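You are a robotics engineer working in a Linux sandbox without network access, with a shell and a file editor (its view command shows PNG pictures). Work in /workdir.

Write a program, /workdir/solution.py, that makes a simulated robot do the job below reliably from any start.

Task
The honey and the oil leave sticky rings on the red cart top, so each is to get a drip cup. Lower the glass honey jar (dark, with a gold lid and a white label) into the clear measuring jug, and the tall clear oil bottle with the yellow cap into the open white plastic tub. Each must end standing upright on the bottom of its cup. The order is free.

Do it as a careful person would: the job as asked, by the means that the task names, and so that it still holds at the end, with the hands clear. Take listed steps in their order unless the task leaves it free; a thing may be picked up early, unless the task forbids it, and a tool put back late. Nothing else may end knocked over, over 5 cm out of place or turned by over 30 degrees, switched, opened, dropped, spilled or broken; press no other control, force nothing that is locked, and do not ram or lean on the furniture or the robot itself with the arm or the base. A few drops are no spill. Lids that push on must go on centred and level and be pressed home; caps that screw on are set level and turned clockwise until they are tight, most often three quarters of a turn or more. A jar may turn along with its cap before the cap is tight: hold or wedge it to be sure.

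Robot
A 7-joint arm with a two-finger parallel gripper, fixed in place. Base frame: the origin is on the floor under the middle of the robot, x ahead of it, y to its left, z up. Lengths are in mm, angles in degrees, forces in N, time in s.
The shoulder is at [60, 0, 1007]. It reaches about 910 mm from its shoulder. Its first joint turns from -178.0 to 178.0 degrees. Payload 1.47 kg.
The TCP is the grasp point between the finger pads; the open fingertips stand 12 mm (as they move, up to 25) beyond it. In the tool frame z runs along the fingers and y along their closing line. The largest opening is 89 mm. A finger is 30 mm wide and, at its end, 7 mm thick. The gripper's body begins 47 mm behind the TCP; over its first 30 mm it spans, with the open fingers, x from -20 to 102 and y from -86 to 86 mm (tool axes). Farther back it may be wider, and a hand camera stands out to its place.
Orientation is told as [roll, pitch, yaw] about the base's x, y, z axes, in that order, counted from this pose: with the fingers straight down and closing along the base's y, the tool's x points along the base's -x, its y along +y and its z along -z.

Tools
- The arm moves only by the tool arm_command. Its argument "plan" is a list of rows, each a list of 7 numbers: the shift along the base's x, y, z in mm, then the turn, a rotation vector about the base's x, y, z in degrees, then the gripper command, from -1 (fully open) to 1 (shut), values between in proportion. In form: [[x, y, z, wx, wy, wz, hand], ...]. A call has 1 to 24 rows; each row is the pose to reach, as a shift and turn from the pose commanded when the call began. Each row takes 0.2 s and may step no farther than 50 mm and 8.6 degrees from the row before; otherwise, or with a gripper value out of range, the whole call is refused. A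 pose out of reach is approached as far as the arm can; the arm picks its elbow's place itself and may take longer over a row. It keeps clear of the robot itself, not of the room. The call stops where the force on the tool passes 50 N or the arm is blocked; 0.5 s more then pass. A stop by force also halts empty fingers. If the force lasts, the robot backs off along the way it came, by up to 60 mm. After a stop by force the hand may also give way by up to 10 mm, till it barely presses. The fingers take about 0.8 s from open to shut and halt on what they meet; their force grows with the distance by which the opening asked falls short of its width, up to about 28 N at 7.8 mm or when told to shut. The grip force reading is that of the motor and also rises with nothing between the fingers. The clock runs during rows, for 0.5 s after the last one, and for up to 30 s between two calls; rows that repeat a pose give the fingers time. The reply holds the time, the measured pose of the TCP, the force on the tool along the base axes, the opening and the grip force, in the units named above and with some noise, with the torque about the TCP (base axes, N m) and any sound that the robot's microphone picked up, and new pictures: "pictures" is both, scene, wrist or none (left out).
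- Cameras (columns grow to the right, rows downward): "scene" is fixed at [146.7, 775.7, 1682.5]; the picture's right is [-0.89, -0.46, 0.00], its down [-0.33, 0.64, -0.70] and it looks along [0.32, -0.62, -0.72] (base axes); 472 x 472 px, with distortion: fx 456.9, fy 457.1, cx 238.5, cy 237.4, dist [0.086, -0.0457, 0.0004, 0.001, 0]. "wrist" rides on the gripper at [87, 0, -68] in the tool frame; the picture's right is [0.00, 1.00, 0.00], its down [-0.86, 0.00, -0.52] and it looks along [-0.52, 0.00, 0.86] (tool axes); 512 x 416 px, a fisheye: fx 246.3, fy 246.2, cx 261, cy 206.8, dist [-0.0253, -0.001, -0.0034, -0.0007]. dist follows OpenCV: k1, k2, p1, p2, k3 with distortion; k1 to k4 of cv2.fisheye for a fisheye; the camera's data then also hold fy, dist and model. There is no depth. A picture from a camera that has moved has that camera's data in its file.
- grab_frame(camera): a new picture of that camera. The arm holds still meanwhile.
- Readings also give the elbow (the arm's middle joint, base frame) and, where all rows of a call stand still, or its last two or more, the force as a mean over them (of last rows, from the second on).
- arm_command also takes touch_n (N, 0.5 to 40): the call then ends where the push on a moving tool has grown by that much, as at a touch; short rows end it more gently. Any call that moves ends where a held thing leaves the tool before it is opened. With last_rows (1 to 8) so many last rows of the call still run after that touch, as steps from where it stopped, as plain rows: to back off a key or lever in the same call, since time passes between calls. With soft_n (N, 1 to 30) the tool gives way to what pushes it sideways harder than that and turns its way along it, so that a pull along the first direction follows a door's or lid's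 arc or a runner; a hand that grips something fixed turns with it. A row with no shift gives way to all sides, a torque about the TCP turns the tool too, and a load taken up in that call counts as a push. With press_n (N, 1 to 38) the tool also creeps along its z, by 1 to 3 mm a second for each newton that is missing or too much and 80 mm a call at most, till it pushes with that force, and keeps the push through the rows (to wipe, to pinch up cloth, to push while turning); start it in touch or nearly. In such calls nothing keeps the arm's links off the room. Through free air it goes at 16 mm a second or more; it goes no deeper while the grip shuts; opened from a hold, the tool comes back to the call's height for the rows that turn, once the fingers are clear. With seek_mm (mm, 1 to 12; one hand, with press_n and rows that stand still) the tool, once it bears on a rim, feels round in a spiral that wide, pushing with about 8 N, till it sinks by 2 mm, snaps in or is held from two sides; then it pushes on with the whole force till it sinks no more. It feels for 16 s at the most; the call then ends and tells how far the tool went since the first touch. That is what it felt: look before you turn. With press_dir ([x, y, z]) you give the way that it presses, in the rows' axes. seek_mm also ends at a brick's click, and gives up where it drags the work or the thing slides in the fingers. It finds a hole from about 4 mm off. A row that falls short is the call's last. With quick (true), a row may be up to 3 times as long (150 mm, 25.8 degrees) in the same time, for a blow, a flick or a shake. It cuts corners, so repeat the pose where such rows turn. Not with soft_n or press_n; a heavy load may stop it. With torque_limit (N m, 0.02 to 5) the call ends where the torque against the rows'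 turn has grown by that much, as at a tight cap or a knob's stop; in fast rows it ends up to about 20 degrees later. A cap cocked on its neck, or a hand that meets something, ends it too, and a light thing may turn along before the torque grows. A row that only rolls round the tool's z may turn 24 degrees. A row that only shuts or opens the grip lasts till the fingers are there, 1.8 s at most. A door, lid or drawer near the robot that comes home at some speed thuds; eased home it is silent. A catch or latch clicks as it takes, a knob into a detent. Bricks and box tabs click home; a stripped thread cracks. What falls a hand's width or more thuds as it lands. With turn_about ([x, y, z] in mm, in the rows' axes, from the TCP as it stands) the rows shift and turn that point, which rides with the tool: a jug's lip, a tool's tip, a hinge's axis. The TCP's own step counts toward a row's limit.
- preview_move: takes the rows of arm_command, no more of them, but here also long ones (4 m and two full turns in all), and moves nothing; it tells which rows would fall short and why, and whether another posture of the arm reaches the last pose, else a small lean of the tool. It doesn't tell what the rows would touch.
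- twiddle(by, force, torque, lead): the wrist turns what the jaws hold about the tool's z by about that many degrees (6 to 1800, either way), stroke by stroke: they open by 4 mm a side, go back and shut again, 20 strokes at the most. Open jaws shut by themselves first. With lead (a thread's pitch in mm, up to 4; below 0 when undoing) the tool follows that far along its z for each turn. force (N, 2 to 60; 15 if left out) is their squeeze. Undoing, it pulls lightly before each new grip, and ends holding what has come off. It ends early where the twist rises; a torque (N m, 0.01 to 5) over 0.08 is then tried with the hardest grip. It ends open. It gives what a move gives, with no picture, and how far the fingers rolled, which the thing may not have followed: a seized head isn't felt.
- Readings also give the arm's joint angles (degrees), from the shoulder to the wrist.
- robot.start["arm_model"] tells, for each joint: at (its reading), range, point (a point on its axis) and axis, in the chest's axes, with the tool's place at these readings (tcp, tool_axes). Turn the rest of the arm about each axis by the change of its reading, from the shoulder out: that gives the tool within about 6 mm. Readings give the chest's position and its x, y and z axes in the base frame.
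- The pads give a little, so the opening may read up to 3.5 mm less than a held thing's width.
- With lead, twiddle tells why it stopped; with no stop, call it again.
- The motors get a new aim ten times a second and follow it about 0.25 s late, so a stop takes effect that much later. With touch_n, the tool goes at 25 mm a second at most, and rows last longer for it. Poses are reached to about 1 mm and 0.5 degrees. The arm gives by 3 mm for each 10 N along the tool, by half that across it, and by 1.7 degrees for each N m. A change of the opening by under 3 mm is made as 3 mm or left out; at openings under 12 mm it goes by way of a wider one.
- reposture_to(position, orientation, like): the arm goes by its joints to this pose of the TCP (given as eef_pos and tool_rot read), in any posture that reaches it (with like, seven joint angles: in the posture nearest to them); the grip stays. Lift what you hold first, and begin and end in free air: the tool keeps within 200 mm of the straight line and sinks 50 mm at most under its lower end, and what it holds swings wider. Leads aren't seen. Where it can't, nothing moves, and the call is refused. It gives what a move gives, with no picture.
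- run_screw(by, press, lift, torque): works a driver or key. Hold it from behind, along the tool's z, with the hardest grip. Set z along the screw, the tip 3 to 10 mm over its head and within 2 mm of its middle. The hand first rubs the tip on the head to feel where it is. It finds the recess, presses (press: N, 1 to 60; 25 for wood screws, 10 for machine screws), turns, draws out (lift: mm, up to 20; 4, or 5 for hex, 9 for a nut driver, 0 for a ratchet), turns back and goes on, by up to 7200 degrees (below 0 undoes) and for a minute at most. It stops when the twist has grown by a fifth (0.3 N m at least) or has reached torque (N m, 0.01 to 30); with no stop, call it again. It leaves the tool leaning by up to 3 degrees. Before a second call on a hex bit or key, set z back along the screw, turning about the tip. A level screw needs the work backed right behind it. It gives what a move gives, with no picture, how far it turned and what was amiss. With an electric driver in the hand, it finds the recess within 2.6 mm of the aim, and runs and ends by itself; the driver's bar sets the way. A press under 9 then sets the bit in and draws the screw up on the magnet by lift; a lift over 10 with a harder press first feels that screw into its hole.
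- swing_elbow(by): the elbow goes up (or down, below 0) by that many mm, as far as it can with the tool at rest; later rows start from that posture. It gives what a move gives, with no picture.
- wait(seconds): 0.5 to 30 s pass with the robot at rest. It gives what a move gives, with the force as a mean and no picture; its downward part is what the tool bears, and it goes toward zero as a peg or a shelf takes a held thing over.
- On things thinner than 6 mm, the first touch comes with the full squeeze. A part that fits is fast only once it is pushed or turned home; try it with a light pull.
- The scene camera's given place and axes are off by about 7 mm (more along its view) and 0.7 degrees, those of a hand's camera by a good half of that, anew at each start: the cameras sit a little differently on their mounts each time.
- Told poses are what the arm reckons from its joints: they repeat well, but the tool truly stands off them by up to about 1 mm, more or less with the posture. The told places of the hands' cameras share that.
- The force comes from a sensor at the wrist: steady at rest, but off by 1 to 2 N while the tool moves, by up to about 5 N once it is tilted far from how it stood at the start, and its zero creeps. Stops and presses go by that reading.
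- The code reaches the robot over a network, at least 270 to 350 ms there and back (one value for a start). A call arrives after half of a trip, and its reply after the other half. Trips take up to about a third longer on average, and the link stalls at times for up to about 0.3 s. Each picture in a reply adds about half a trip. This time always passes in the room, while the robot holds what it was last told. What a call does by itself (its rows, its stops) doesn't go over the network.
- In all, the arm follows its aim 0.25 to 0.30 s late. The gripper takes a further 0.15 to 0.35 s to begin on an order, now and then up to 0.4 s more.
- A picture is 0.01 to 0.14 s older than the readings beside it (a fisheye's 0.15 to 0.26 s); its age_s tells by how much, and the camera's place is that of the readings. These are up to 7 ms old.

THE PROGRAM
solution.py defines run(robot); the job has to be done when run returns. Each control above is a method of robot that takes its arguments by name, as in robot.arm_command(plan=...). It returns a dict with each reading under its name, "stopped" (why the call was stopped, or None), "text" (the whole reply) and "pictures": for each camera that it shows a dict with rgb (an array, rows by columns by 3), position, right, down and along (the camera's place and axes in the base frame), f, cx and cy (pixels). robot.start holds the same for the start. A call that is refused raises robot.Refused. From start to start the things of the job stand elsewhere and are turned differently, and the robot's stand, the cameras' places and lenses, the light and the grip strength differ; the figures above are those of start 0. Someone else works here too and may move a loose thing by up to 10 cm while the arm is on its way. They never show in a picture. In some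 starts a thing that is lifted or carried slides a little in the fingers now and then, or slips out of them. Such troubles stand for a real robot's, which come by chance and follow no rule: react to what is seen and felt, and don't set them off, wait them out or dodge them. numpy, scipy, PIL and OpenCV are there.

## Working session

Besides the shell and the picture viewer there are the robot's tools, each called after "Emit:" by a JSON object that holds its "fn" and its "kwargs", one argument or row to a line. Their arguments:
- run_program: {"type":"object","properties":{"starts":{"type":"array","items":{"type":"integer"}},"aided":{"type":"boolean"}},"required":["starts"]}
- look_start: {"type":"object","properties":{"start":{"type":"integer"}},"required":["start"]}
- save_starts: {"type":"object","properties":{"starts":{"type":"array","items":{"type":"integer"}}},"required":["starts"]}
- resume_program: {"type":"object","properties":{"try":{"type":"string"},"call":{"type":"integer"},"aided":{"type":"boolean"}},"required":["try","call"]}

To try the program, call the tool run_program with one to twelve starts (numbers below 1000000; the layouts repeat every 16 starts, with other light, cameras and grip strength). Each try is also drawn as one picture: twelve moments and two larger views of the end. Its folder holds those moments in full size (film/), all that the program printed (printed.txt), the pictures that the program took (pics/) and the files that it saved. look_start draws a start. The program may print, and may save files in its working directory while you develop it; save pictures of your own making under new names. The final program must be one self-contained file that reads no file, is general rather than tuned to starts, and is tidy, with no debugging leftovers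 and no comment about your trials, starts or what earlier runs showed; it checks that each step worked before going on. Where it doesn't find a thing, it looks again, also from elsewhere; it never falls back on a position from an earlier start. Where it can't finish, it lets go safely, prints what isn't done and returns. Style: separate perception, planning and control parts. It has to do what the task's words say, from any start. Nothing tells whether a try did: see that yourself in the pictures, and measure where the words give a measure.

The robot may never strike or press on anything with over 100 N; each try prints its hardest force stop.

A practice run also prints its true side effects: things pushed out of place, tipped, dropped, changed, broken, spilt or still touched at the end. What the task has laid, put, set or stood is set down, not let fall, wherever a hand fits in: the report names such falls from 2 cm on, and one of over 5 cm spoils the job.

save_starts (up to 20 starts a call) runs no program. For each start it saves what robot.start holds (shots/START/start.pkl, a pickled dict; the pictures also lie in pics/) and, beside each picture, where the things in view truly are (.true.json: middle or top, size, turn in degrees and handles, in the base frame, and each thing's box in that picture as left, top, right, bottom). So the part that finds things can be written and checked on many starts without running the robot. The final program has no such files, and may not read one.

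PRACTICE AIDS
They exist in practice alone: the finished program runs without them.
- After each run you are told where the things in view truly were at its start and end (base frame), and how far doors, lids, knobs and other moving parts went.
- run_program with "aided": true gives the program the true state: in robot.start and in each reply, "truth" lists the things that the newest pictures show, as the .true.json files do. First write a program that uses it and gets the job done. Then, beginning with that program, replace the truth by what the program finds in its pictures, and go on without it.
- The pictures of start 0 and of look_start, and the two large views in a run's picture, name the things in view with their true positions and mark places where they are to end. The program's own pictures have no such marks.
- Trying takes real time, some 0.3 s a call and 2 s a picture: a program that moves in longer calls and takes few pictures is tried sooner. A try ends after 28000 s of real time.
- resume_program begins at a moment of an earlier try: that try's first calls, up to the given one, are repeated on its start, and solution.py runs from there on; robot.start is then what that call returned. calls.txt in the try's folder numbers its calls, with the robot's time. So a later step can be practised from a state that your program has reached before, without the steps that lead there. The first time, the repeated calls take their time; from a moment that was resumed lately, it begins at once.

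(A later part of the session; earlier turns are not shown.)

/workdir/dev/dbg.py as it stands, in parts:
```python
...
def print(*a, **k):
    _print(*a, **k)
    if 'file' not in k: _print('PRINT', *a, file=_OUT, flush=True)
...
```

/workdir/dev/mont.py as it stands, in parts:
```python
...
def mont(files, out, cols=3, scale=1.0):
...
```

View /workdir/runs/040_start338/film.png

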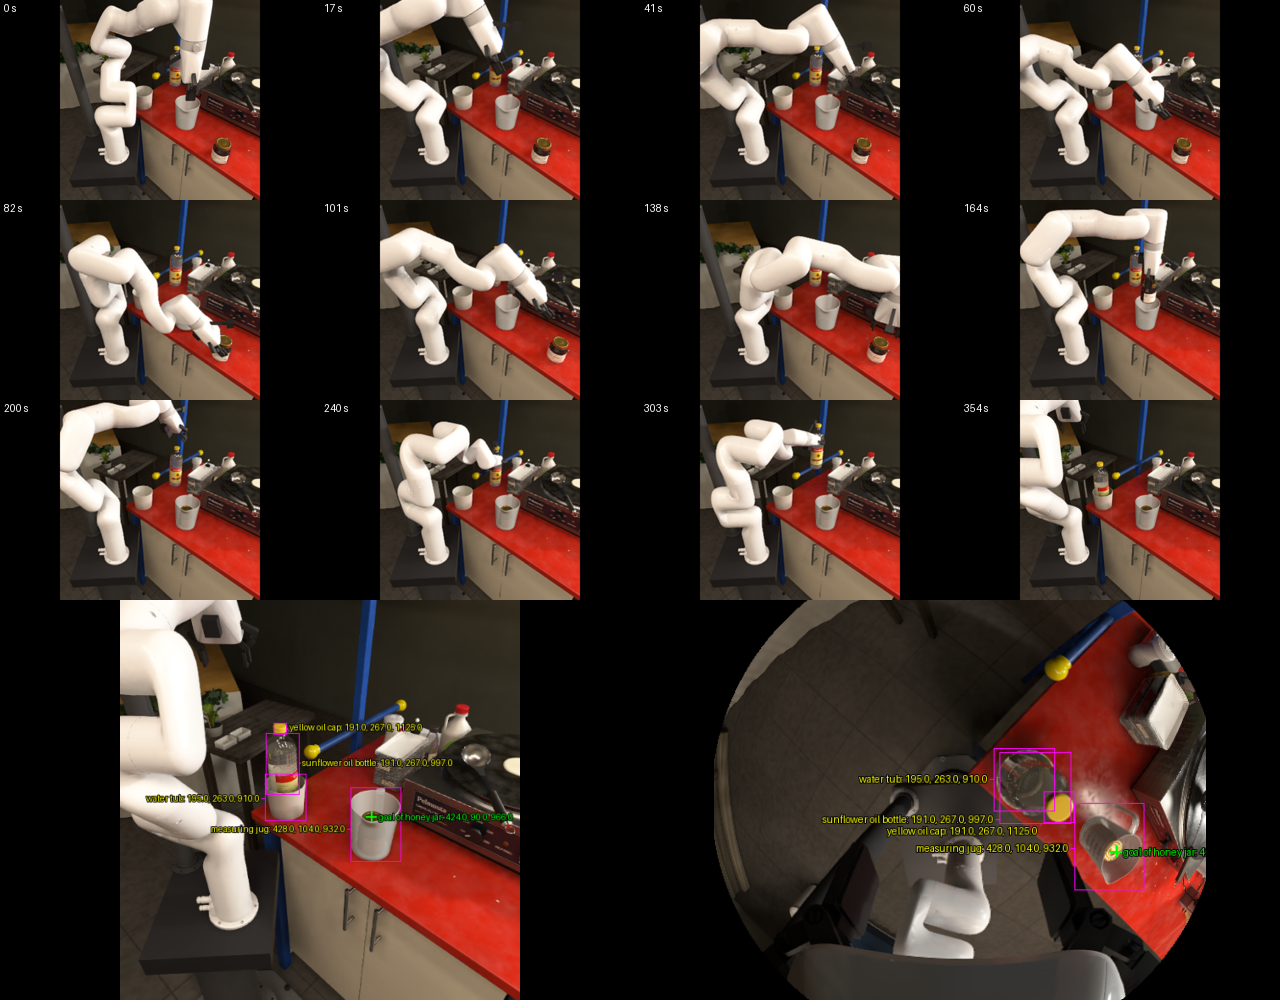

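View /workdir/runs/040_start342/film.png

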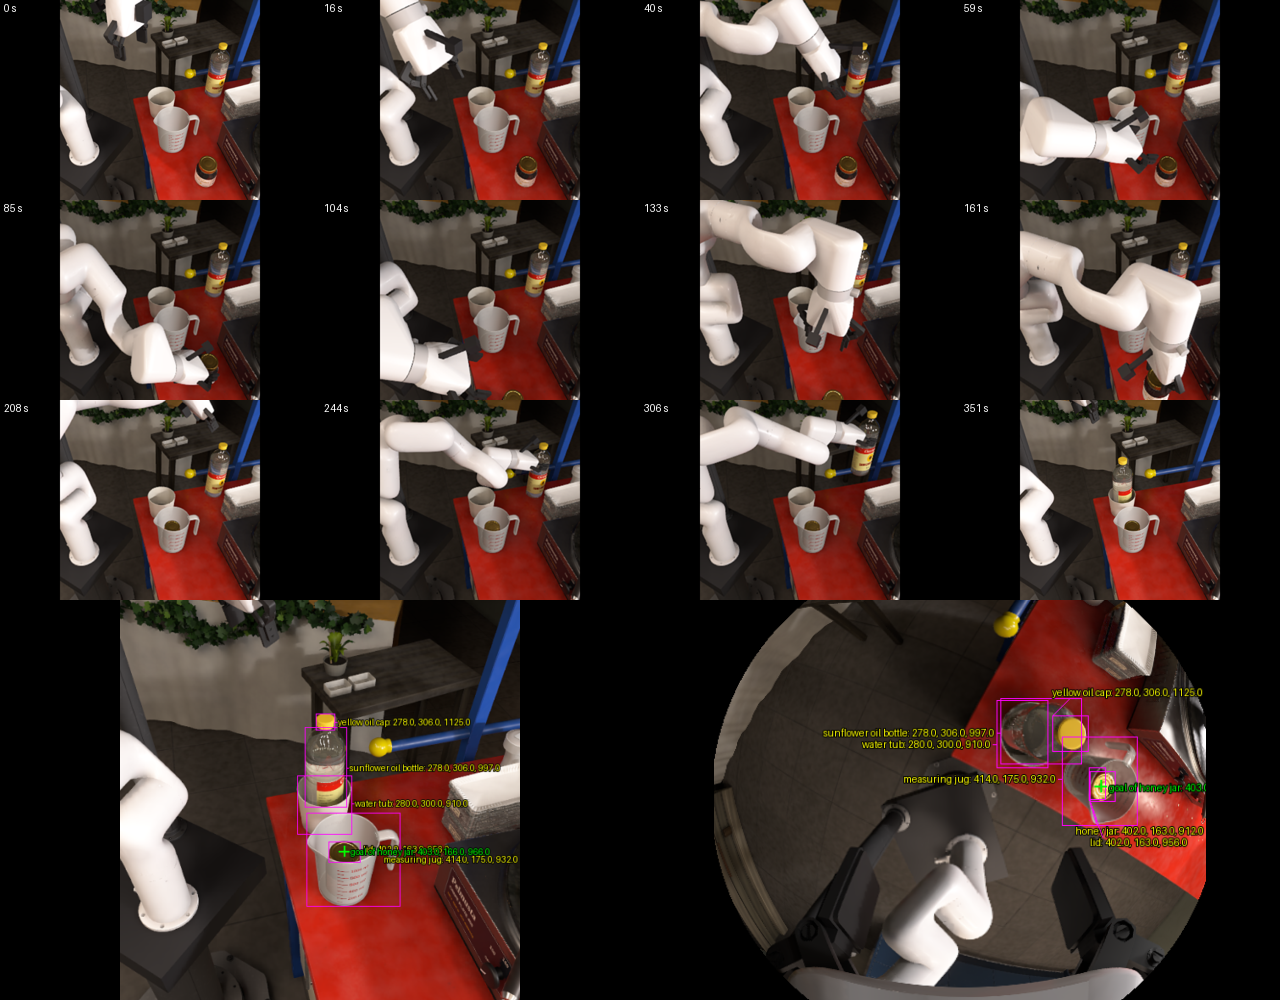

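```bash
cd /workdir; ls runs/040_start338/pics | tr '\n' ' '; echo; ls runs/040_start342/pics | tr '\n' ' '; cat dev/mont.py
```

```text
000_scene.json 000_scene.png 000_wrist.json 000_wrist.png 008_wrist.json 008_wrist.png 011_wrist.json 011_wrist.png 013_wrist.json 013_wrist.png 016_wrist.json 016_wrist.png 018_wrist.json 018_wrist.png 021_wrist.json 021_wrist.png 023_wrist.json 023_wrist.png 026_wrist.json 026_wrist.png 029_wrist.json 029_wrist.png 031_wrist.json 031_wrist.png 033_wrist.json 033_wrist.png 036_wrist.json 036_wrist.png 039_wrist.json 039_wrist.png 041_wrist.json 041_wrist.png 047_wrist.json 047_wrist.png 049_wrist.json 049_wrist.png 052_wrist.json 052_wrist.png 071_wrist.json 071_wrist.png 073_wrist.json 073_wrist.png 076_wrist.json 076_wrist.png 078_wrist.json 078_wrist.png 080_wrist.json 080_wrist.png 083_wrist.json 083_wrist.png 085_wrist.json 085_wrist.png 087_wrist.json 087_wrist.png 092_wrist.json 092_wrist.png 095_wrist.json 095_wrist.png 097_wrist.json 097_wrist.png 107_wrist.json 107_wrist.png 120_wrist.json 120_wrist.png 122_wrist.json 122_wrist.png 124_wrist.json 124_wrist.png 126_wrist.json 126_wrist.png 129_wrist.json 129_wrist.png 131_wrist.json 131_wrist.png 133_wrist.json 133_wrist.png 136_wrist.json 136_wrist.png 138_wrist.json 138_wrist.png 141_wrist.json 141_wrist.png 144_wrist.json 144_wrist.png 158_wrist.json 158_wrist.png 160_wrist.json 160_wrist.png 162_wrist.json 162_wrist.png 164_wrist.json 164_wrist.png 166_wrist.json 166_wrist.png 168_wrist.json 168_wrist.png 171_wrist.json 171_wrist.png 173_wrist.json 173_wrist.png 176_wrist.json 176_wrist.png 179_wrist.json 179_wrist.png 202_wrist.json 202_wrist.png 204_wrist.json 204_wrist.png 206_wrist.json 206_wrist.png 
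000_scene.json 000_scene.png 000_wrist.json 000_wrist.png 008_wrist.json 008_wrist.png 011_wrist.json 011_wrist.png 013_wrist.json 013_wrist.png 016_wrist.json 016_wrist.png 018_wrist.json 018_wrist.png 021_wrist.json 021_wrist.png 023_wrist.json 023_wrist.png 026_wrist.json 026_wrist.png 029_wrist.json 029_wrist.png 031_wrist.json 031_wrist.png 033_wrist.json 033_wrist.png 036_wrist.json 036_wrist.png 038_wrist.json 038_wrist.png 041_wrist.json 041_wrist.png 049_wrist.json 049_wrist.png 052_wrist.json 052_wrist.png 054_wrist.json 054_wrist.png 074_wrist.json 074_wrist.png 077_wrist.json 077_wrist.png 079_wrist.json 079_wrist.png 081_wrist.json 081_wrist.png 084_wrist.json 084_wrist.png 086_wrist.json 086_wrist.png 088_wrist.json 088_wrist.png 091_wrist.json 091_wrist.png 096_wrist.json 096_wrist.png 099_wrist.json 099_wrist.png 101_wrist.json 101_wrist.png 111_wrist.json 111_wrist.png 124_wrist.json 124_wrist.png 126_wrist.json 126_wrist.png 128_wrist.json 128_wrist.png 130_wrist.json 130_wrist.png 133_wrist.json 133_wrist.png 135_wrist.json 135_wrist.png 137_wrist.json 137_wrist.png 139_wrist.json 139_wrist.png 141_wrist.json 141_wrist.png 145_wrist.json 145_wrist.png 148_wrist.json 148_wrist.png 162_wrist.json 162_wrist.png 164_wrist.json 164_wrist.png 166_wrist.json 166_wrist.png 168_wrist.json 168_wrist.png 170_wrist.json 170_wrist.png 172_wrist.json 172_wrist.png 175_wrist.json 175_wrist.png 177_wrist.json 177_wrist.png 180_wrist.json 180_wrist.png 183_wrist.json 183_wrist.png 204_wrist.json 204_wrist.png 206_wrist.json 206_wrist.png 208_wrist.json 208_wrist.png import sys, cv2, numpy as np, glob
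def mont(files, out, cols=3, scale=1.0):
    ims=[]
    for f in files:
        im=cv2.imread(f) if isinstance(f,str) else f
        im=cv2.resize(im,None,fx=scale,fy=scale,interpolation=cv2.INTER_CUBIC if scale>=1 else cv2.INTER_AREA)
        if isinstance(f,str): cv2.putText(im,f.split('/')[-1][:-4],(5,18),0,0.55,(0,255,0),1)
        ims.append(im)
    H=max(i.shape[0] for i in ims);W=max(i.shape[1] for i in ims)
    ims=[cv2.copyMakeBorder(i,0,H-i.shape[0],0,W-i.shape[1],0) for i in ims]
    while len(ims)%cols: ims.append(np.zeros_like(ims[0]))
    cv2.imwrite(out,np.vstack([np.hstack(ims[i:i+cols]) for i in range(0,len(ims),cols)]))
if __name__=='__main__':
    mont(sys.argv[4:],sys.argv[1],int(sys.argv[2]),float(sys.argv[3]))
```

```bash
cd /workdir; python dev/mont.py w/chk338.png 3 0.9 runs/040_start338/pics/12{0,2,4}_wrist.png runs/040_start342/pics/{180,183,206}_wrist.png; cat dev/ev.sh; ls runs/033_start308; tail -45 runs/033_start308/trace.txt | cut -c1-220
```

```text
#!/bin/bash
# events of a trace, with the last TRUTH before each
grep -nE "PRINT|TRUTH (jar|jug)|plan_righting|find_lying|TOPPLED|plan_fetch|plan_lid|>> survey" /workdir/runs/$1/trace.txt | cut -c1-170 | awk '/TRUTH/{t=$0;next} {if(t)print t; t=""; print}' | head -${2:-60}
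calls.pkl
calls.txt
film
film.png
pics
printed.txt
solution.py
trace.txt
   #179 arm_command n=11 t=337.1 p=[353.6, 371.1, 1192.9] F=[0.0, 3.0, 1.6] gap=88.8 q=[51, -36, 4, 150, 15, -4, -12] ez=1275 
   #180 arm_command n=3 t=338.6 p=[353.5, 371.1, 1192.8] F=[0.0, 3.1, 1.7] gap=88.8 q=[51, -36, 4, 150, 15, -4, -12] ez=1275 
<< approach -> None 
   #181 grab_frame {'camera': 'wrist'}
<< confirm  oil bottle  -> True [415.4 447.7] last [415.9 447.6] q=0.99 d=0.66 n=5
   #182 arm_command n=23 t=344.5 p=[387.9, 413.5, 1097.0] F=[0.0, 3.2, 1.8] gap=88.8 q=[62, -15, -7, 151, 9, -27, -8] ez=1304 
   #183 grab_frame {'camera': 'wrist'}
<< confirm  oil bottle  -> True [415.4 447.7] last [415.4 447.8] q=0.88 d=0.64 n=6
   #184 arm_command n=15 t=348.9 p=[412.2, 442.3, 1032.3] F=[-0.1, 3.4, 1.8] gap=88.8 q=[62, 2, -11, 147, -1, -39, 1] ez=1298 
   #185 wait n=0 t=350.2 p=[412.0, 442.3, 1032.3] F=[-0.1, 3.4, 1.7] gap=88.8 q=[62, 2, -11, 147, -1, -39, 1] ez=1298 
   #186 arm_command n=3 t=352.6 p=[410.5, 442.4, 1033.1] F=[-1.5, 3.9, 4.2] gap=75.2 q=[62, 2, -10, 147, 0, -39, 0] ez=1298 
   #187 arm_command n=6 t=354.7 p=[412.1, 442.6, 1049.1] F=[0.0, 3.2, -7.7] gap=74.8 q=[61, -1, -10, 146, -1, -35, 1] ez=1301 
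   #188 wait n=0 t=356.0 p=[412.3, 442.6, 1049.4] F=[0.0, 3.2, -7.8] gap=74.8 q=[61, -1, -10, 146, -1, -35, 1] ez=1301 
   #189 arm_command n=24 t=362.5 p=[411.1, 442.4, 1167.8] F=[0.1, 3.1, -7.5] gap=74.8 q=[53, -14, 0, 138, 8, -13, -7] ez=1304 
   #190 arm_command n=5 t=364.3 p=[411.6, 443.4, 1192.2] F=[0.1, 3.2, -7.6] gap=74.8 q=[50, -16, 3, 135, 8, -9, -7] ez=1303 
   #191 arm_command n=21 t=370.2 p=[267.3, 343.9, 1192.8] F=[-1.8, 3.1, -8.9] gap=74.8 q=[142, -71, -66, 107, 3, 82, -69] ez=1123 
   #192 swing_elbow n=0 t=372.1 p=[266.9, 343.9, 1192.3] F=[-2.1, 3.4, -8.6] gap=74.8 q=[123, -15, -87, 102, 50, 106, -108] ez=1290 
>> lower 
   #193 arm_command n=21 t=377.2 p=[266.8, 343.9, 1091.7] F=[-1.9, 3.1, -8.8] gap=74.8 q=[130, -18, -94, 114, 45, 97, -119] ez=1285 
   #194 arm_command n=24 t=382.9 p=[267.5, 343.6, 1063.0] F=[-2.0, 3.2, -8.5] gap=74.8 q=[132, -19, -97, 117, 44, 93, -122] ez=1282 
   #195 arm_command n=24 t=387.2 p=[266.4, 344.0, 1046.9] F=[-1.9, 3.5, -7.0] gap=74.8 q=[135, -20, -100, 119, 43, 91, -123] ez=1279 stopped in row 18: the force on the tool changed by as much as was ask
<< lower -> True 
>> let_go 
   #196 arm_command n=3 t=389.0 p=[266.5, 344.0, 1046.9] F=[-1.9, 3.3, 0.6] gap=88.8 q=[135, -20, -100, 119, 43, 91, -123] ez=1278 
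   #197 arm_command n=16 t=393.1 p=[340.2, 300.9, 1191.7] F=[-2.0, 3.2, 0.5] gap=88.8 q=[138, -27, -102, 91, 40, 109, -104] ez=1262 
   #198 arm_command n=3 t=394.5 p=[340.1, 301.0, 1191.6] F=[-1.9, 3.2, 0.5] gap=88.8 q=[138, -27, -102, 91, 40, 109, -104] ez=1262 
<< let_go -> None 
   #199 arm_command n=24 t=400.2 p=[258.6, 212.2, 1289.9] F=[0.3, 0.7, 0.5] gap=88.8 q=[36, -33, 5, 96, 5, 102, -6] ez=1281 
   #200 arm_command n=1 t=401.2 p=[257.6, 213.2, 1289.7] F=[0.2, 0.7, 0.5] gap=88.8 q=[36, -33, 5, 95, 5, 103, -5] ez=1281 
   #201 reposture_to n=0 t=402.4 p=[257.2, 212.7, 1290.2] F=[0.1, 0.6, 0.5] gap=88.8 q=[45, -33, 1, 95, 1, 103, -1] ez=1282 
>> stands_in_cup  oil bottle
   #202 arm_command n=4 t=404.1 p=[238.7, 162.7, 1248.4] F=[0.2, 0.6, 0.4] gap=88.8 q=[43, -43, 0, 108, 0, 103, 0] ez=1256 
   #203 grab_frame {'camera': 'wrist'}
   #204 arm_command n=6 t=406.6 p=[209.6, 260.6, 1249.4] F=[0.0, 0.9, 0.8] gap=88.8 q=[51, -44, 4, 113, 5, 87, -5] ez=1256 
   #205 grab_frame {'camera': 'wrist'}
   #206 arm_command n=6 t=409.1 p=[109.8, 236.3, 1249.4] F=[0.0, 0.6, 0.4] gap=88.8 q=[58, -44, 8, 108, 8, 104, -11] ez=1254 
   #207 grab_frame {'camera': 'wrist'}
<< best_track (  ) oil bottle 1133.0 [259.4 348. ] 140.0 -> Track([245.4 356.1] n=3 z=1133.6 q=[0.96, 1.0, 0.76]) 
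<< confirm  white tub  -> True [251.4 351.2] last [251.4 351.2] q=0.57 d=1.81 n=1
<< confirm  white tub  -> True [251.3 352.1] last [251.2 352.6] q=0.64 d=1.35 n=2
<< confirm  white tub  -> True [251.1 352. ] last [250.8 351.8] q=0.60 d=1.62 n=3
<< stands_in_cup -> True 
   #208 arm_command n=4 t=411.5 p=[120.3, 284.4, 1290.3] F=[-0.1, 0.8, 0.5] gap=88.8 q=[57, -34, 10, 95, 9, 104, -10] ez=1280 
PRINT The honey jar stands in the measuring jug.
PRINT The oil bottle stands in the white tub.
```

View /workdir/w/chk338.png

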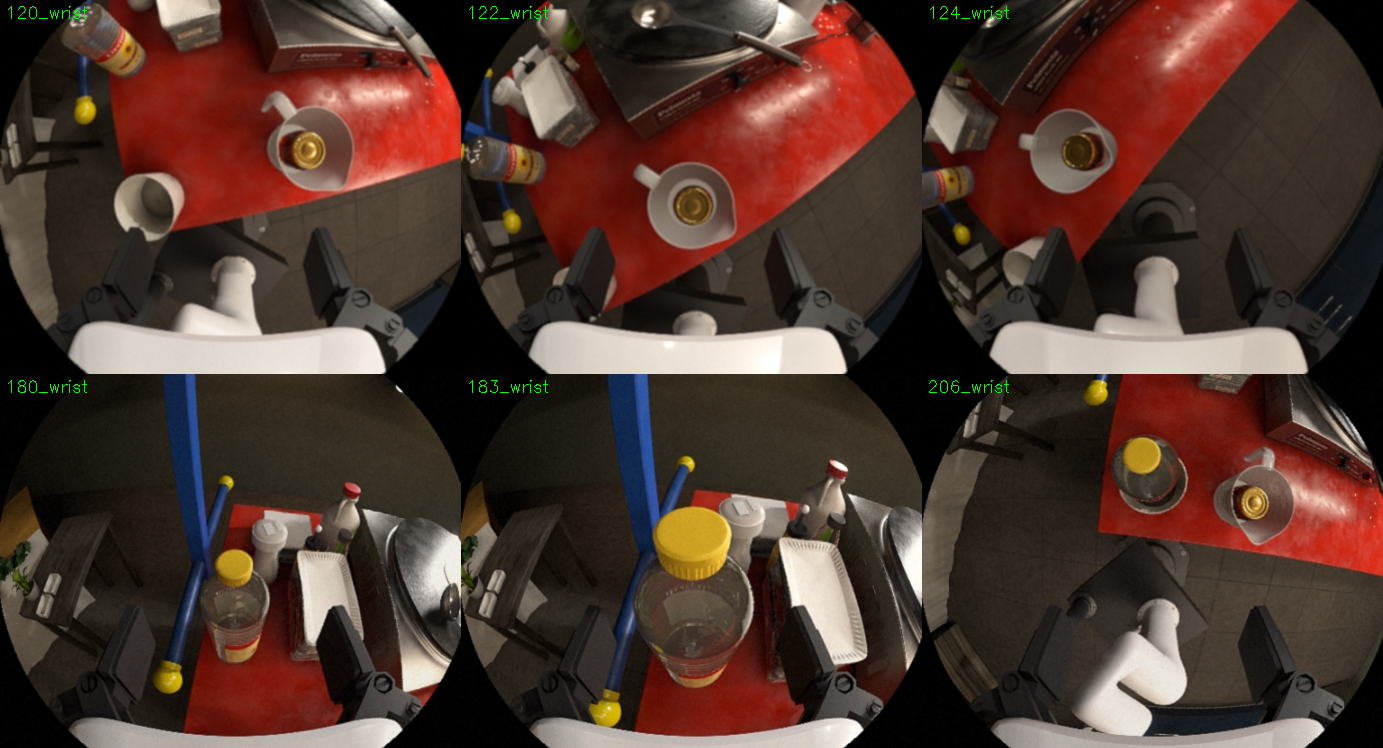

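Emit:
{"fn": "run_program", "kwargs": {
  "starts": [700008,700009,700010,700012,700013,700014,700015,812000,812001,812002,812003,812004]
}}

```text
start 700008: the program ran to its end; ended at 220 s after 101 calls; force stops 0; side effects: none; picture: runs/041_start700008/film.png
truly, at the start (base frame, mm): honey jar middle [601.0, -152.0, 908.0], turned -143.0 degrees; measuring jug middle [473.0, 110.0, 932.0], turned 41.0 degrees; sunflower oil bottle middle [384.0, 455.0, 993.0], turned 45.0 degrees; water tub middle [262.0, 313.0, 910.0], turned -95.0 degrees; yellow oil cap middle [384.0, 455.0, 1122.0], turned 45.0 degrees
truly, at the end (base frame, mm): honey jar middle [459.0, 97.0, 912.0], turned -56.0 degrees; measuring jug middle [473.0, 110.0, 932.0], turned 41.0 degrees; sunflower oil bottle middle [264.0, 312.0, 997.0], turned 123.0 degrees; water tub middle [262.0, 313.0, 910.0], turned -95.0 degrees; yellow oil cap middle [264.0, 312.0, 1125.0], turned 123.0 degrees
truly, parts that move: thermostat dial turns from 0 (shut) to 240 (open) degrees: 0 at the start, 0 to 0 on the way, 0 at the end; griddle power switch turns from -14 (shut) to 14 (open) degrees: -14 at the start, -14 to -14 on the way, -14 at the end
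The honey jar stands in the measuring jug.
The oil bottle stands in the white tub.

start 700009: the program ran to its end; ended at 219 s after 106 calls; force stops 0; side effects: none; picture: runs/041_start700009/film.png
truly, at the start (base frame, mm): honey jar middle [578.0, -148.0, 908.0], turned 56.0 degrees; measuring jug middle [398.0, 149.0, 932.0], turned 67.0 degrees; sunflower oil bottle middle [354.0, 401.0, 993.0], turned -120.0 degrees; water tub middle [216.0, 250.0, 910.0], turned 110.0 degrees; yellow oil cap middle [354.0, 401.0, 1122.0], turned -120.0 degrees
truly, at the end (base frame, mm): honey jar middle [390.0, 129.0, 912.0], turned -14.0 degrees; measuring jug middle [398.0, 149.0, 932.0], turned 67.0 degrees; sunflower oil bottle middle [210.0, 255.0, 997.0], turned -60.0 degrees; water tub middle [215.0, 251.0, 910.0], turned 110.0 degrees; yellow oil cap middle [210.0, 255.0, 1125.0], turned -60.0 degrees
truly, parts that move: thermostat dial turns from 0 (shut) to 240 (open) degrees: 0 at the start, 0 to 0 on the way, 0 at the end; griddle power switch turns from -14 (shut) to 14 (open) degrees: -14 at the start, -14 to -14 on the way, -14 at the end
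The honey jar stands in the measuring jug.
The oil bottle stands in the white tub.

start 700010: the program ran to its end; ended at 301 s after 140 calls; force stops 0; side effects: none; picture: runs/041_start700010/film.png
truly, at the start (base frame, mm): honey jar middle [648.0, -158.0, 908.0], turned 149.0 degrees; measuring jug middle [458.0, 155.0, 932.0], turned 57.0 degrees; sunflower oil bottle middle [481.0, 575.0, 993.0], turned -164.0 degrees; water tub middle [348.0, 412.0, 910.0], turned -106.0 degrees
truly, at the end (base frame, mm): honey jar middle [447.0, 139.0, 912.0], turned -110.0 degrees; measuring jug middle [458.0, 155.0, 932.0], turned 57.0 degrees; sunflower oil bottle middle [346.0, 416.0, 997.0], turned -131.0 degrees; water tub middle [348.0, 412.0, 910.0], turned -106.0 degrees; yellow oil cap middle [346.0, 416.0, 1125.0], turned -131.0 degrees
truly, parts that move: thermostat dial turns from 0 (shut) to 240 (open) degrees: 0 at the start, 0 to 0 on the way, 0 at the end; griddle power switch turns from -14 (shut) to 14 (open) degrees: -14 at the start, -14 to -14 on the way, -14 at the end
The honey jar stands in the measuring jug.
The oil bottle stands in the white tub.

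start 700012: the program ran to its end; ended at 229 s after 106 calls; force stops 0; side effects: none; picture: runs/041_start700012/film.png
truly, at the start (base frame, mm): honey jar middle [590.0, -62.0, 908.0], turned 158.0 degrees; measuring jug middle [368.0, 203.0, 932.0], turned 70.0 degrees; sunflower oil bottle middle [428.0, 496.0, 993.0], turned -106.0 degrees; water tub middle [243.0, 355.0, 910.0], turned 46.0 degrees; lid middle [590.0, -62.0, 952.0], turned 158.0 degrees
truly, at the end (base frame, mm): honey jar middle [361.0, 184.0, 912.0], turned -79.0 degrees; measuring jug middle [368.0, 203.0, 932.0], turned 70.0 degrees; sunflower oil bottle middle [241.0, 354.0, 997.0], turned -11.0 degrees; water tub middle [243.0, 355.0, 910.0], turned 46.0 degrees; yellow oil cap middle [241.0, 354.0, 1125.0], turned -11.0 degrees; lid middle [361.0, 184.0, 956.0], turned -79.0 degrees
truly, parts that move: thermostat dial turns from 0 (shut) to 240 (open) degrees: 0 at the start, 0 to 0 on the way, 0 at the end; griddle power switch turns from -14 (shut) to 14 (open) degrees: -14 at the start, -14 to -14 on the way, -14 at the end
The honey jar stands in the measuring jug.
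The oil bottle stands in the white tub.

start 700013: the program ran to its end; ended at 284 s after 140 calls; force stops 0; side effects: none; picture: runs/041_start700013/film.png
truly, at the start (base frame, mm): honey jar middle [542.0, -59.0, 908.0], turned 38.0 degrees; measuring jug middle [433.0, 102.0, 932.0], turned -116.0 degrees; sunflower oil bottle middle [440.0, 516.0, 993.0], turned -152.0 degrees; water tub middle [319.0, 309.0, 910.0], turned 117.0 degrees; lid middle [542.0, -59.0, 952.0], turned 38.0 degrees
truly, at the end (base frame, mm): honey jar middle [442.0, 118.0, 912.0], turned 119.0 degrees; measuring jug middle [433.0, 102.0, 932.0], turned -116.0 degrees; sunflower oil bottle middle [318.0, 311.0, 997.0], turned -85.0 degrees; water tub middle [319.0, 309.0, 910.0], turned 117.0 degrees; yellow oil cap middle [318.0, 311.0, 1125.0], turned -85.0 degrees
truly, parts that move: thermostat dial turns from 0 (shut) to 240 (open) degrees: 0 at the start, 0 to 0 on the way, 0 at the end; griddle power switch turns from -14 (shut) to 14 (open) degrees: -14 at the start, -14 to -14 on the way, -14 at the end
The honey jar stands in the measuring jug.
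The oil bottle stands in the white tub.

start 700014: the program ran to its end; ended at 875 s after 427 calls; force stops 0; side effects: none; picture: runs/041_start700014/film.png
truly, at the start (base frame, mm): honey jar middle [694.0, -85.0, 908.0], turned 31.0 degrees; measuring jug middle [359.0, 152.0, 932.0], turned 128.0 degrees; sunflower oil bottle middle [382.0, 569.0, 993.0], turned -96.0 degrees; water tub middle [218.0, 314.0, 910.0], turned 48.0 degrees; yellow oil cap middle [382.0, 569.0, 1122.0], turned -96.0 degrees
truly, at the end (base frame, mm): honey jar middle [370.0, 137.0, 912.0], turned 168.0 degrees; measuring jug middle [359.0, 152.0, 932.0], turned 128.0 degrees; sunflower oil bottle middle [209.0, 318.0, 997.0], turned -10.0 degrees; water tub middle [215.0, 315.0, 910.0], turned 48.0 degrees; yellow oil cap middle [209.0, 318.0, 1125.0], turned -10.0 degrees
truly, parts that move: thermostat dial turns from 0 (shut) to 240 (open) degrees: 0 at the start, 0 to 0 on the way, 0 at the end; griddle power switch turns from -14 (shut) to 14 (open) degrees: -14 at the start, -14 to -14 on the way, -14 at the end
Starting afresh with the honey jar: the honey jar does not hang freely in the hand.
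Starting afresh with the honey jar: the honey jar does not hang freely in the hand.
Starting afresh with the honey jar: the honey jar does not hang freely in the hand.
Starting afresh with the oil bottle: the oil bottle does not hang freely in the hand.
Starting afresh with the oil bottle: the oil bottle does not hang freely in the hand.
The honey jar stands in the measuring jug.
The oil bottle stands in the white tub.

start 700015: the program ran to its end; ended at 309 s after 143 calls; force stops 0; side effects: none; picture: runs/041_start700015/film.png
truly, at the start (base frame, mm): honey jar middle [571.0, 26.0, 908.0], turned 115.0 degrees; measuring jug middle [377.0, 151.0, 932.0], turned -106.0 degrees; sunflower oil bottle middle [395.0, 455.0, 993.0], turned -170.0 degrees; water tub middle [274.0, 347.0, 910.0], turned 36.0 degrees; lid middle [571.0, 26.0, 952.0], turned 115.0 degrees; ladle middle [694.0, 102.0, 1046.0], turned -95.0 degrees; thermostat dial middle [666.0, 52.0, 933.0], turned to 0.0 degrees (shut 0.0, open 240.0)
truly, at the end (base frame, mm): honey jar middle [384.0, 170.0, 912.0], turned -127.0 degrees; measuring jug middle [377.0, 151.0, 932.0], turned -106.0 degrees; sunflower oil bottle middle [275.0, 346.0, 997.0], turned -89.0 degrees; water tub middle [274.0, 347.0, 910.0], turned 36.0 degrees; yellow oil cap middle [275.0, 346.0, 1125.0], turned -89.0 degrees; lid middle [384.0, 170.0, 956.0], turned -127.0 degrees
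truly, parts that move: thermostat dial turns from 0 (shut) to 240 (open) degrees: 0 at the start, 0 to 0 on the way, 0 at the end; griddle power switch turns from -14 (shut) to 14 (open) degrees: -14 at the start, -14 to -14 on the way, -14 at the end
The honey jar stands in the measuring jug.
The oil bottle stands in the white tub.

start 812000: the program ran to its end; ended at 311 s after 148 calls; force stops 0; side effects: none; picture: runs/041_start812000/film.png
truly, at the start (base frame, mm): honey jar middle [597.0, 50.0, 908.0], turned -99.0 degrees; measuring jug middle [405.0, 105.0, 932.0], turned 145.0 degrees; sunflower oil bottle middle [457.0, 594.0, 993.0], turned -123.0 degrees; water tub middle [400.0, 371.0, 910.0], turned -144.0 degrees; yellow oil cap middle [457.0, 594.0, 1122.0], turned -123.0 degrees
truly, at the end (base frame, mm): honey jar middle [421.0, 95.0, 912.0], turned -96.0 degrees; measuring jug middle [405.0, 105.0, 932.0], turned 145.0 degrees; sunflower oil bottle middle [399.0, 371.0, 997.0], turned -100.0 degrees; water tub middle [397.0, 372.0, 910.0], turned -143.0 degrees; yellow oil cap middle [399.0, 371.0, 1125.0], turned -100.0 degrees; lid middle [421.0, 95.0, 956.0], turned -96.0 degrees
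truly, parts that move: thermostat dial turns from 0 (shut) to 240 (open) degrees: 0 at the start, 0 to 0 on the way, 0 at the end; griddle power switch turns from -14 (shut) to 14 (open) degrees: -14 at the start, -14 to -14 on the way, -14 at the end
The honey jar stands in the measuring jug.
The oil bottle stands in the white tub.

start 812001: the program ran to its end; ended at 299 s after 146 calls; force stops 0; side effects: none; picture: runs/041_start812001/film.png
truly, at the start (base frame, mm): honey jar middle [517.0, 11.0, 908.0], turned 7.0 degrees; measuring jug middle [369.0, 85.0, 932.0], turned -151.0 degrees; sunflower oil bottle middle [355.0, 545.0, 993.0], turned 10.0 degrees; water tub middle [300.0, 352.0, 910.0], turned -41.0 degrees; yellow oil cap middle [355.0, 545.0, 1122.0], turned 10.0 degrees
truly, at the end (base frame, mm): measuring jug middle [369.0, 85.0, 932.0], turned -151.0 degrees; sunflower oil bottle middle [298.0, 354.0, 997.0], turned 70.0 degrees; water tub middle [300.0, 352.0, 910.0], turned -41.0 degrees; yellow oil cap middle [298.0, 354.0, 1125.0], turned 70.0 degrees; lid middle [384.0, 97.0, 956.0], turned 65.0 degrees
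truly, parts that move: thermostat dial turns from 0 (shut) to 240 (open) degrees: 0 at the start, 0 to 0 on the way, 0 at the end; griddle power switch turns from -14 (shut) to 14 (open) degrees: -14 at the start, -14 to -14 on the way, -14 at the end
The honey jar stands in the measuring jug.
The oil bottle stands in the white tub.

start 812002: the program ran to its end; ended at 584 s after 286 calls; force stops 0; side effects: none; picture: runs/041_start812002/film.png
truly, at the start (base frame, mm): honey jar middle [539.0, -127.0, 908.0], turned -61.0 degrees; measuring jug middle [428.0, 104.0, 932.0], turned 70.0 degrees; sunflower oil bottle middle [409.0, 492.0, 993.0], turned 164.0 degrees; water tub middle [194.0, 264.0, 910.0], turned -20.0 degrees; lid middle [539.0, -127.0, 952.0], turned -61.0 degrees; ladle middle [695.0, 101.0, 1046.0], turned -95.0 degrees; thermostat dial middle [666.0, 51.0, 933.0], turned to 0.0 degrees (shut 0.0, open 240.0)
truly, at the end (base frame, mm): measuring jug middle [428.0, 104.0, 932.0], turned 70.0 degrees; sunflower oil bottle middle [195.0, 263.0, 997.0], turned -116.0 degrees; water tub middle [194.0, 264.0, 910.0], turned -20.0 degrees; yellow oil cap middle [195.0, 263.0, 1125.0], turned -116.0 degrees
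truly, parts that move: thermostat dial turns from 0 (shut) to 240 (open) degrees: 0 at the start, 0 to 0 on the way, 0 at the end; griddle power switch turns from -14 (shut) to 14 (open) degrees: -14 at the start, -14 to -14 on the way, -14 at the end; right cart cupboard door turns from 0 (shut) to 108 (open) degrees: 0 at the start, 0 to 0 on the way, 0 at the end
Starting afresh with the honey jar: the honey jar does not hang freely in the hand.
Starting afresh with the honey jar: the honey jar does not hang freely in the hand.
The honey jar stands in the measuring jug.
The oil bottle stands in the white tub.

start 812003: the program ran to its end; ended at 449 s after 211 calls; force stops 0; side effects: none; picture: runs/041_start812003/film.png
truly, at the start (base frame, mm): honey jar middle [698.0, -54.0, 908.0], turned -155.0 degrees; measuring jug middle [434.0, 176.0, 932.0], turned 119.0 degrees; sunflower oil bottle middle [439.0, 502.0, 993.0], turned 36.0 degrees; water tub middle [291.0, 335.0, 910.0], turned -6.0 degrees
truly, at the end (base frame, mm): honey jar middle [442.0, 159.0, 912.0], turned 2.0 degrees; measuring jug middle [434.0, 176.0, 932.0], turned 119.0 degrees; sunflower oil bottle middle [291.0, 336.0, 997.0], turned 99.0 degrees; water tub middle [291.0, 336.0, 910.0], turned -6.0 degrees; yellow oil cap middle [291.0, 336.0, 1125.0], turned 99.0 degrees
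truly, parts that move: thermostat dial turns from 0 (shut) to 240 (open) degrees: 0 at the start, 0 to 0 on the way, 0 at the end; griddle power switch turns from -14 (shut) to 14 (open) degrees: -14 at the start, -14 to -14 on the way, -14 at the end
Starting afresh with the honey jar: the honey jar does not hang freely in the hand.
Starting afresh with the honey jar: the arm stopped in row 6: the held thing left the tool; the commanded pose is now the measured one.
The honey jar stands in the measuring jug.
The oil bottle stands in the white tub.

start 812004: the program ran to its end; ended at 311 s after 147 calls; force stops 0; side effects: none; picture: runs/041_start812004/film.png
truly, at the start (base frame, mm): honey jar middle [753.0, -74.0, 908.0], turned 48.0 degrees; measuring jug middle [357.0, 171.0, 932.0], turned -131.0 degrees; sunflower oil bottle middle [409.0, 452.0, 993.0], turned -92.0 degrees; water tub middle [261.0, 347.0, 910.0], turned -165.0 degrees; yellow oil cap middle [409.0, 452.0, 1122.0], turned -92.0 degrees
truly, at the end (base frame, mm): honey jar middle [369.0, 185.0, 912.0], turned 134.0 degrees; measuring jug middle [357.0, 171.0, 932.0], turned -131.0 degrees; sunflower oil bottle middle [259.0, 349.0, 997.0], turned 6.0 degrees; water tub middle [261.0, 349.0, 910.0], turned -165.0 degrees; yellow oil cap middle [259.0, 349.0, 1125.0], turned 6.0 degrees; lid middle [369.0, 185.0, 956.0], turned 134.0 degrees
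truly, parts that move: griddle power switch turns from -14 (shut) to 14 (open) degrees: -14 at the start, -14 to -14 on the way, -14 at the end; thermostat dial turns from 0 (shut) to 240 (open) degrees: 0 at the start, 0 to 0 on the way, 0 at the end
The honey jar stands in the measuring jug.
The oil bottle stands in the white tub.
```

View /workdir/runs/041_start700014/film.png

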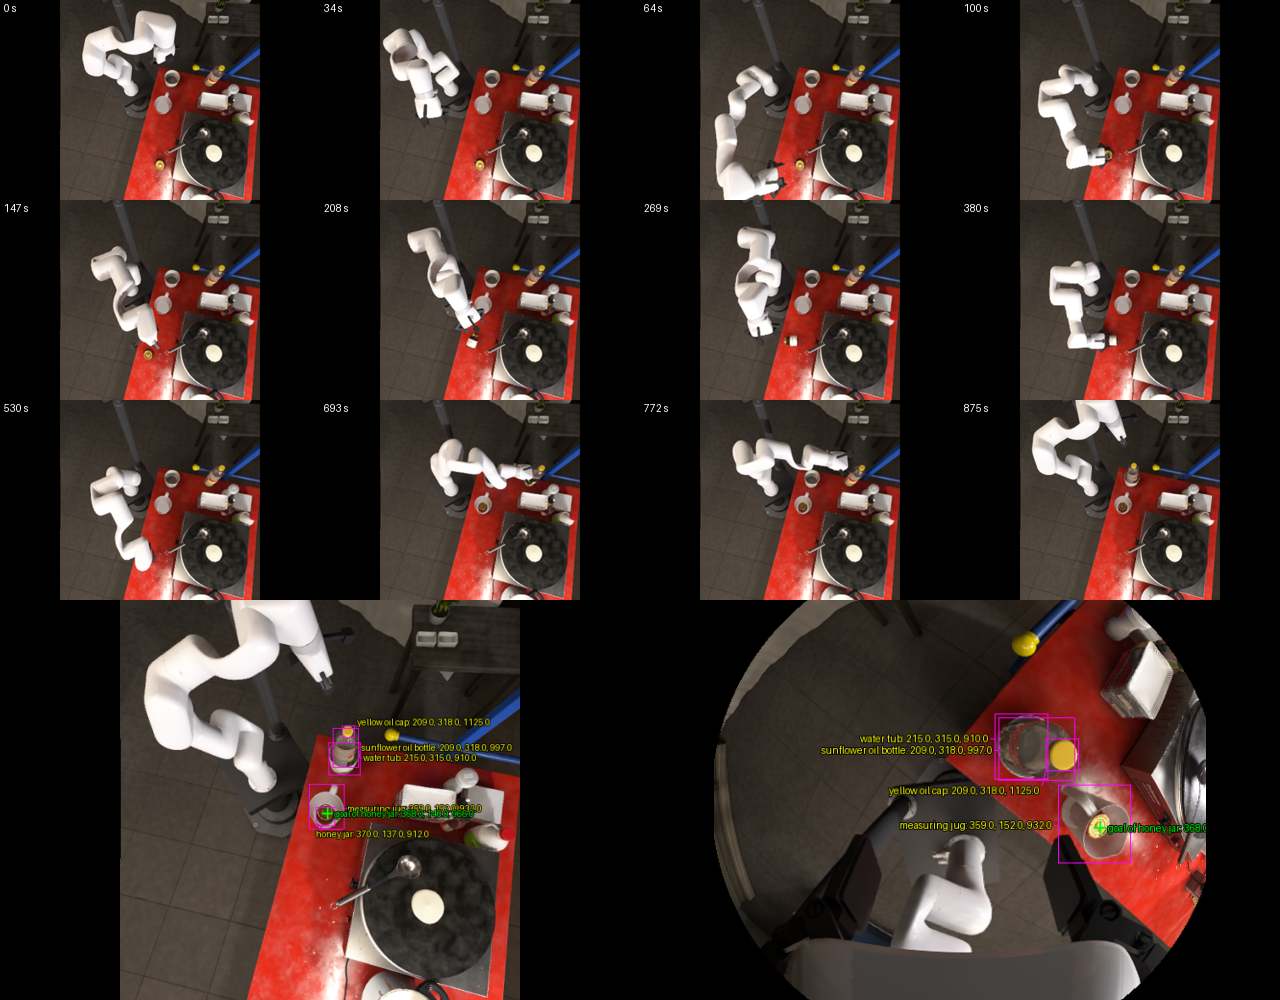

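View /workdir/runs/041_start812002/film.png

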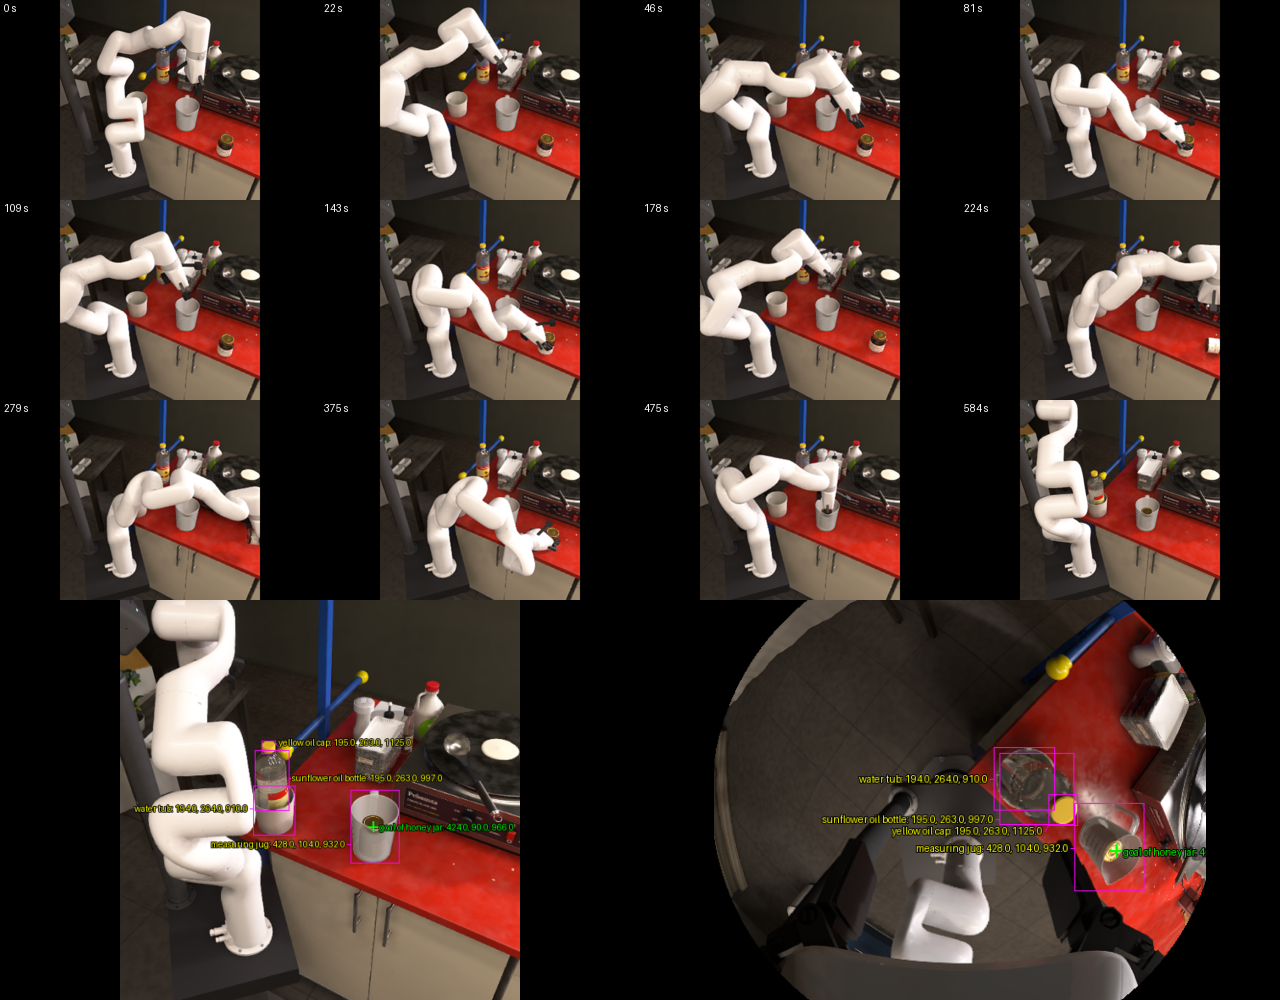

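```bash
cd /workdir; for n in 700014 812002; do ls runs/041_start$n/pics | grep png | sed 's/_wrist.png//' | tr '\n' ' '; echo; done
```

```text
000_scene.png 000 008 010 013 015 018 020 023 025 028 031 033 036 038 041 043 050 052 055 079 081 083 086 088 090 093 095 100 103 105 121 123 126 128 130 132 134 137 162 164 166 168 170 172 174 177 201 203 205 207 209 211 213 215 241 243 246 248 250 252 254 256 262 264 266 282 284 286 288 290 293 295 297 301 303 306 321 323 325 327 329 331 333 335 340 342 344 354 364 366 369 371 373 375 378 380 382 385 387 402 404 406 408 410 413 415 417 420 422 435 437 439 441 443 445 447 449 452 454 475 477 479 
000_scene.png 000 008 011 013 016 018 021 023 025 029 031 033 036 039 041 047 049 052 067 069 072 074 076 079 081 083 089 091 094 112 114 116 119 121 123 126 128 133 136 138 154 157 159 161 163 165 167 170 195 198 200 202 204 206 208 210 240 242 244 246 248 250 252 254 259 261 263 272 283 285 287 289 291 293 295 298 300 303 305 326 328 330 
```

```bash
cd /workdir; python dev/mont.py w/chk812002.png 3 0.9 runs/041_start812002/pics/{157,200,246,283,285,287}_wrist.png; cmp solution.py runs/041_start812004/solution.py && cmp solution.py dev/clean.py && echo same; for d in runs/039_* runs/040_* runs/041_*; do n=$(grep -c "Starting afresh" $d/printed.txt); echo "$d $n $(grep -c 'stands in' $d/printed.txt)"; done | awk '{t++; if($2>0)r++; if($3==2)ok++} END{print t" tries, "r" with a retry, "ok" reported done"}'; cat runs/039_*/printed.txt runs/040_*/printed.txt runs/041_*/printed.txt | grep -v "stands in" | sort | uniq -c; for d in runs/039_* runs/040_* runs/041_*; do echo -n "$(tail -1 $d/calls.txt | awk '{print $2}') "; done; echo; cp solution.py dev/final_28of28.py
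```

```text
same
28 tries, 9 with a retry, 28 reported done
      1 Starting afresh with the honey jar: the arm stopped in row 6: the held thing left the tool; the commanded pose is now the measured one.
     10 Starting afresh with the honey jar: the honey jar does not hang freely in the hand.
      1 Starting afresh with the honey jar: the honey jar is not in the fingers as it should be.
      5 Starting afresh with the oil bottle: the oil bottle does not hang freely in the hand.
221.4 288.9 301.0 378.2 225.4 336.7 318.1 299.7 311.0 316.3 353.8 302.5 428.8 310.0 350.4 302.4 220.3 218.4 300.6 229.3 284.1 874.4 309.0 310.9 298.6 584.1 448.5 311.0 
```

View /workdir/w/chk812002.png

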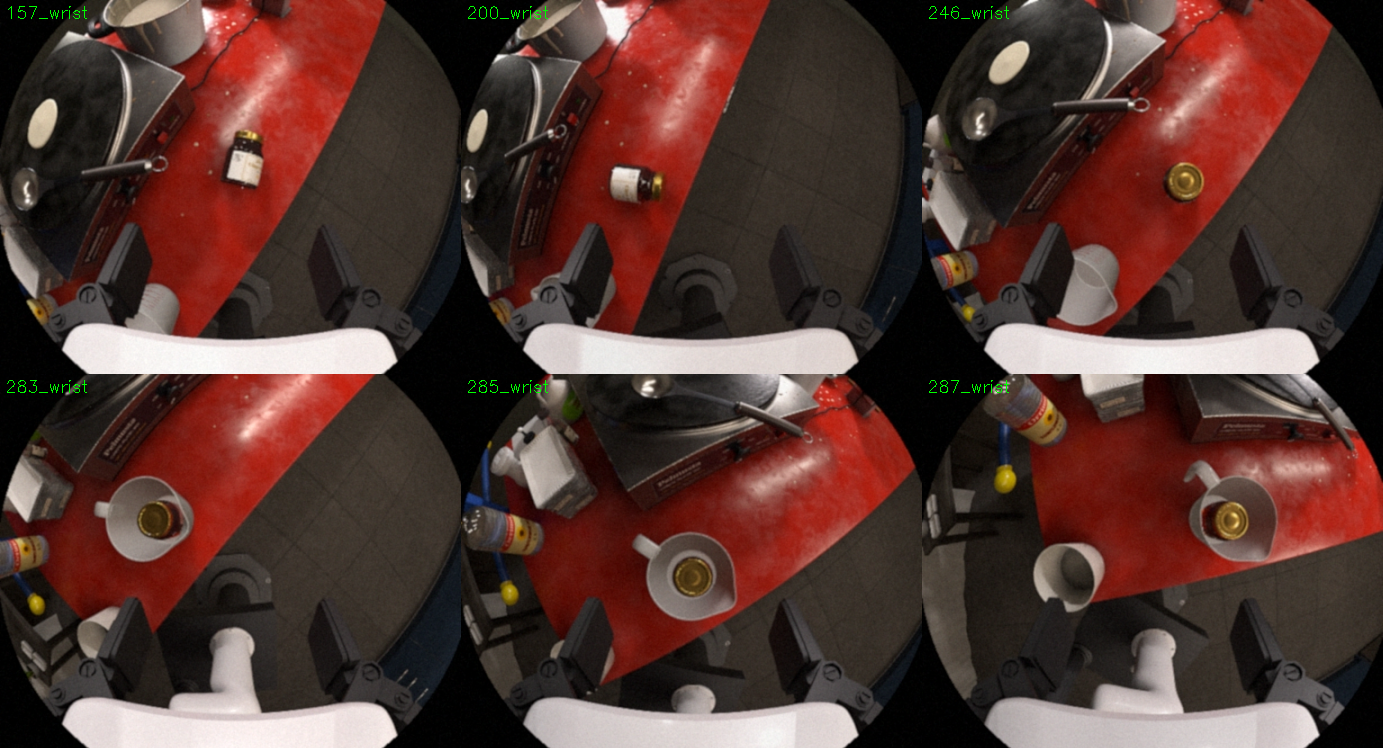

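```bash
cd /workdir; python - <<'E'
import sys, glob, re
sys.path.insert(0,'dev')
from mont import mont
files=[]
for d in ['039_start331','040_start340','041_start812003','040_start338']:
    fs=sorted(glob.glob(f'runs/{d}/pics/*_wrist.png'))
    n=[int(f.split('/')[-1][:3]) for f in fs]
    after=[fs[i+1] for i in range(1,len(fs)-1) if n[i]-n[i-1]>=9][:4]
    print(d,[f.split('/')[-1] for f in after]); files+=after
mont(files,'w/chk_falls.png',4,0.62)
E
```

```text
039_start331 ['076_wrist.png', '121_wrist.png', '164_wrist.png', '167_wrist.png']
040_start340 ['077_wrist.png', '118_wrist.png', '157_wrist.png', '200_wrist.png']
041_start812003 ['076_wrist.png', '118_wrist.png', '156_wrist.png', '200_wrist.png']
040_start338 ['073_wrist.png', '120_wrist.png', '122_wrist.png', '160_wrist.png']
```

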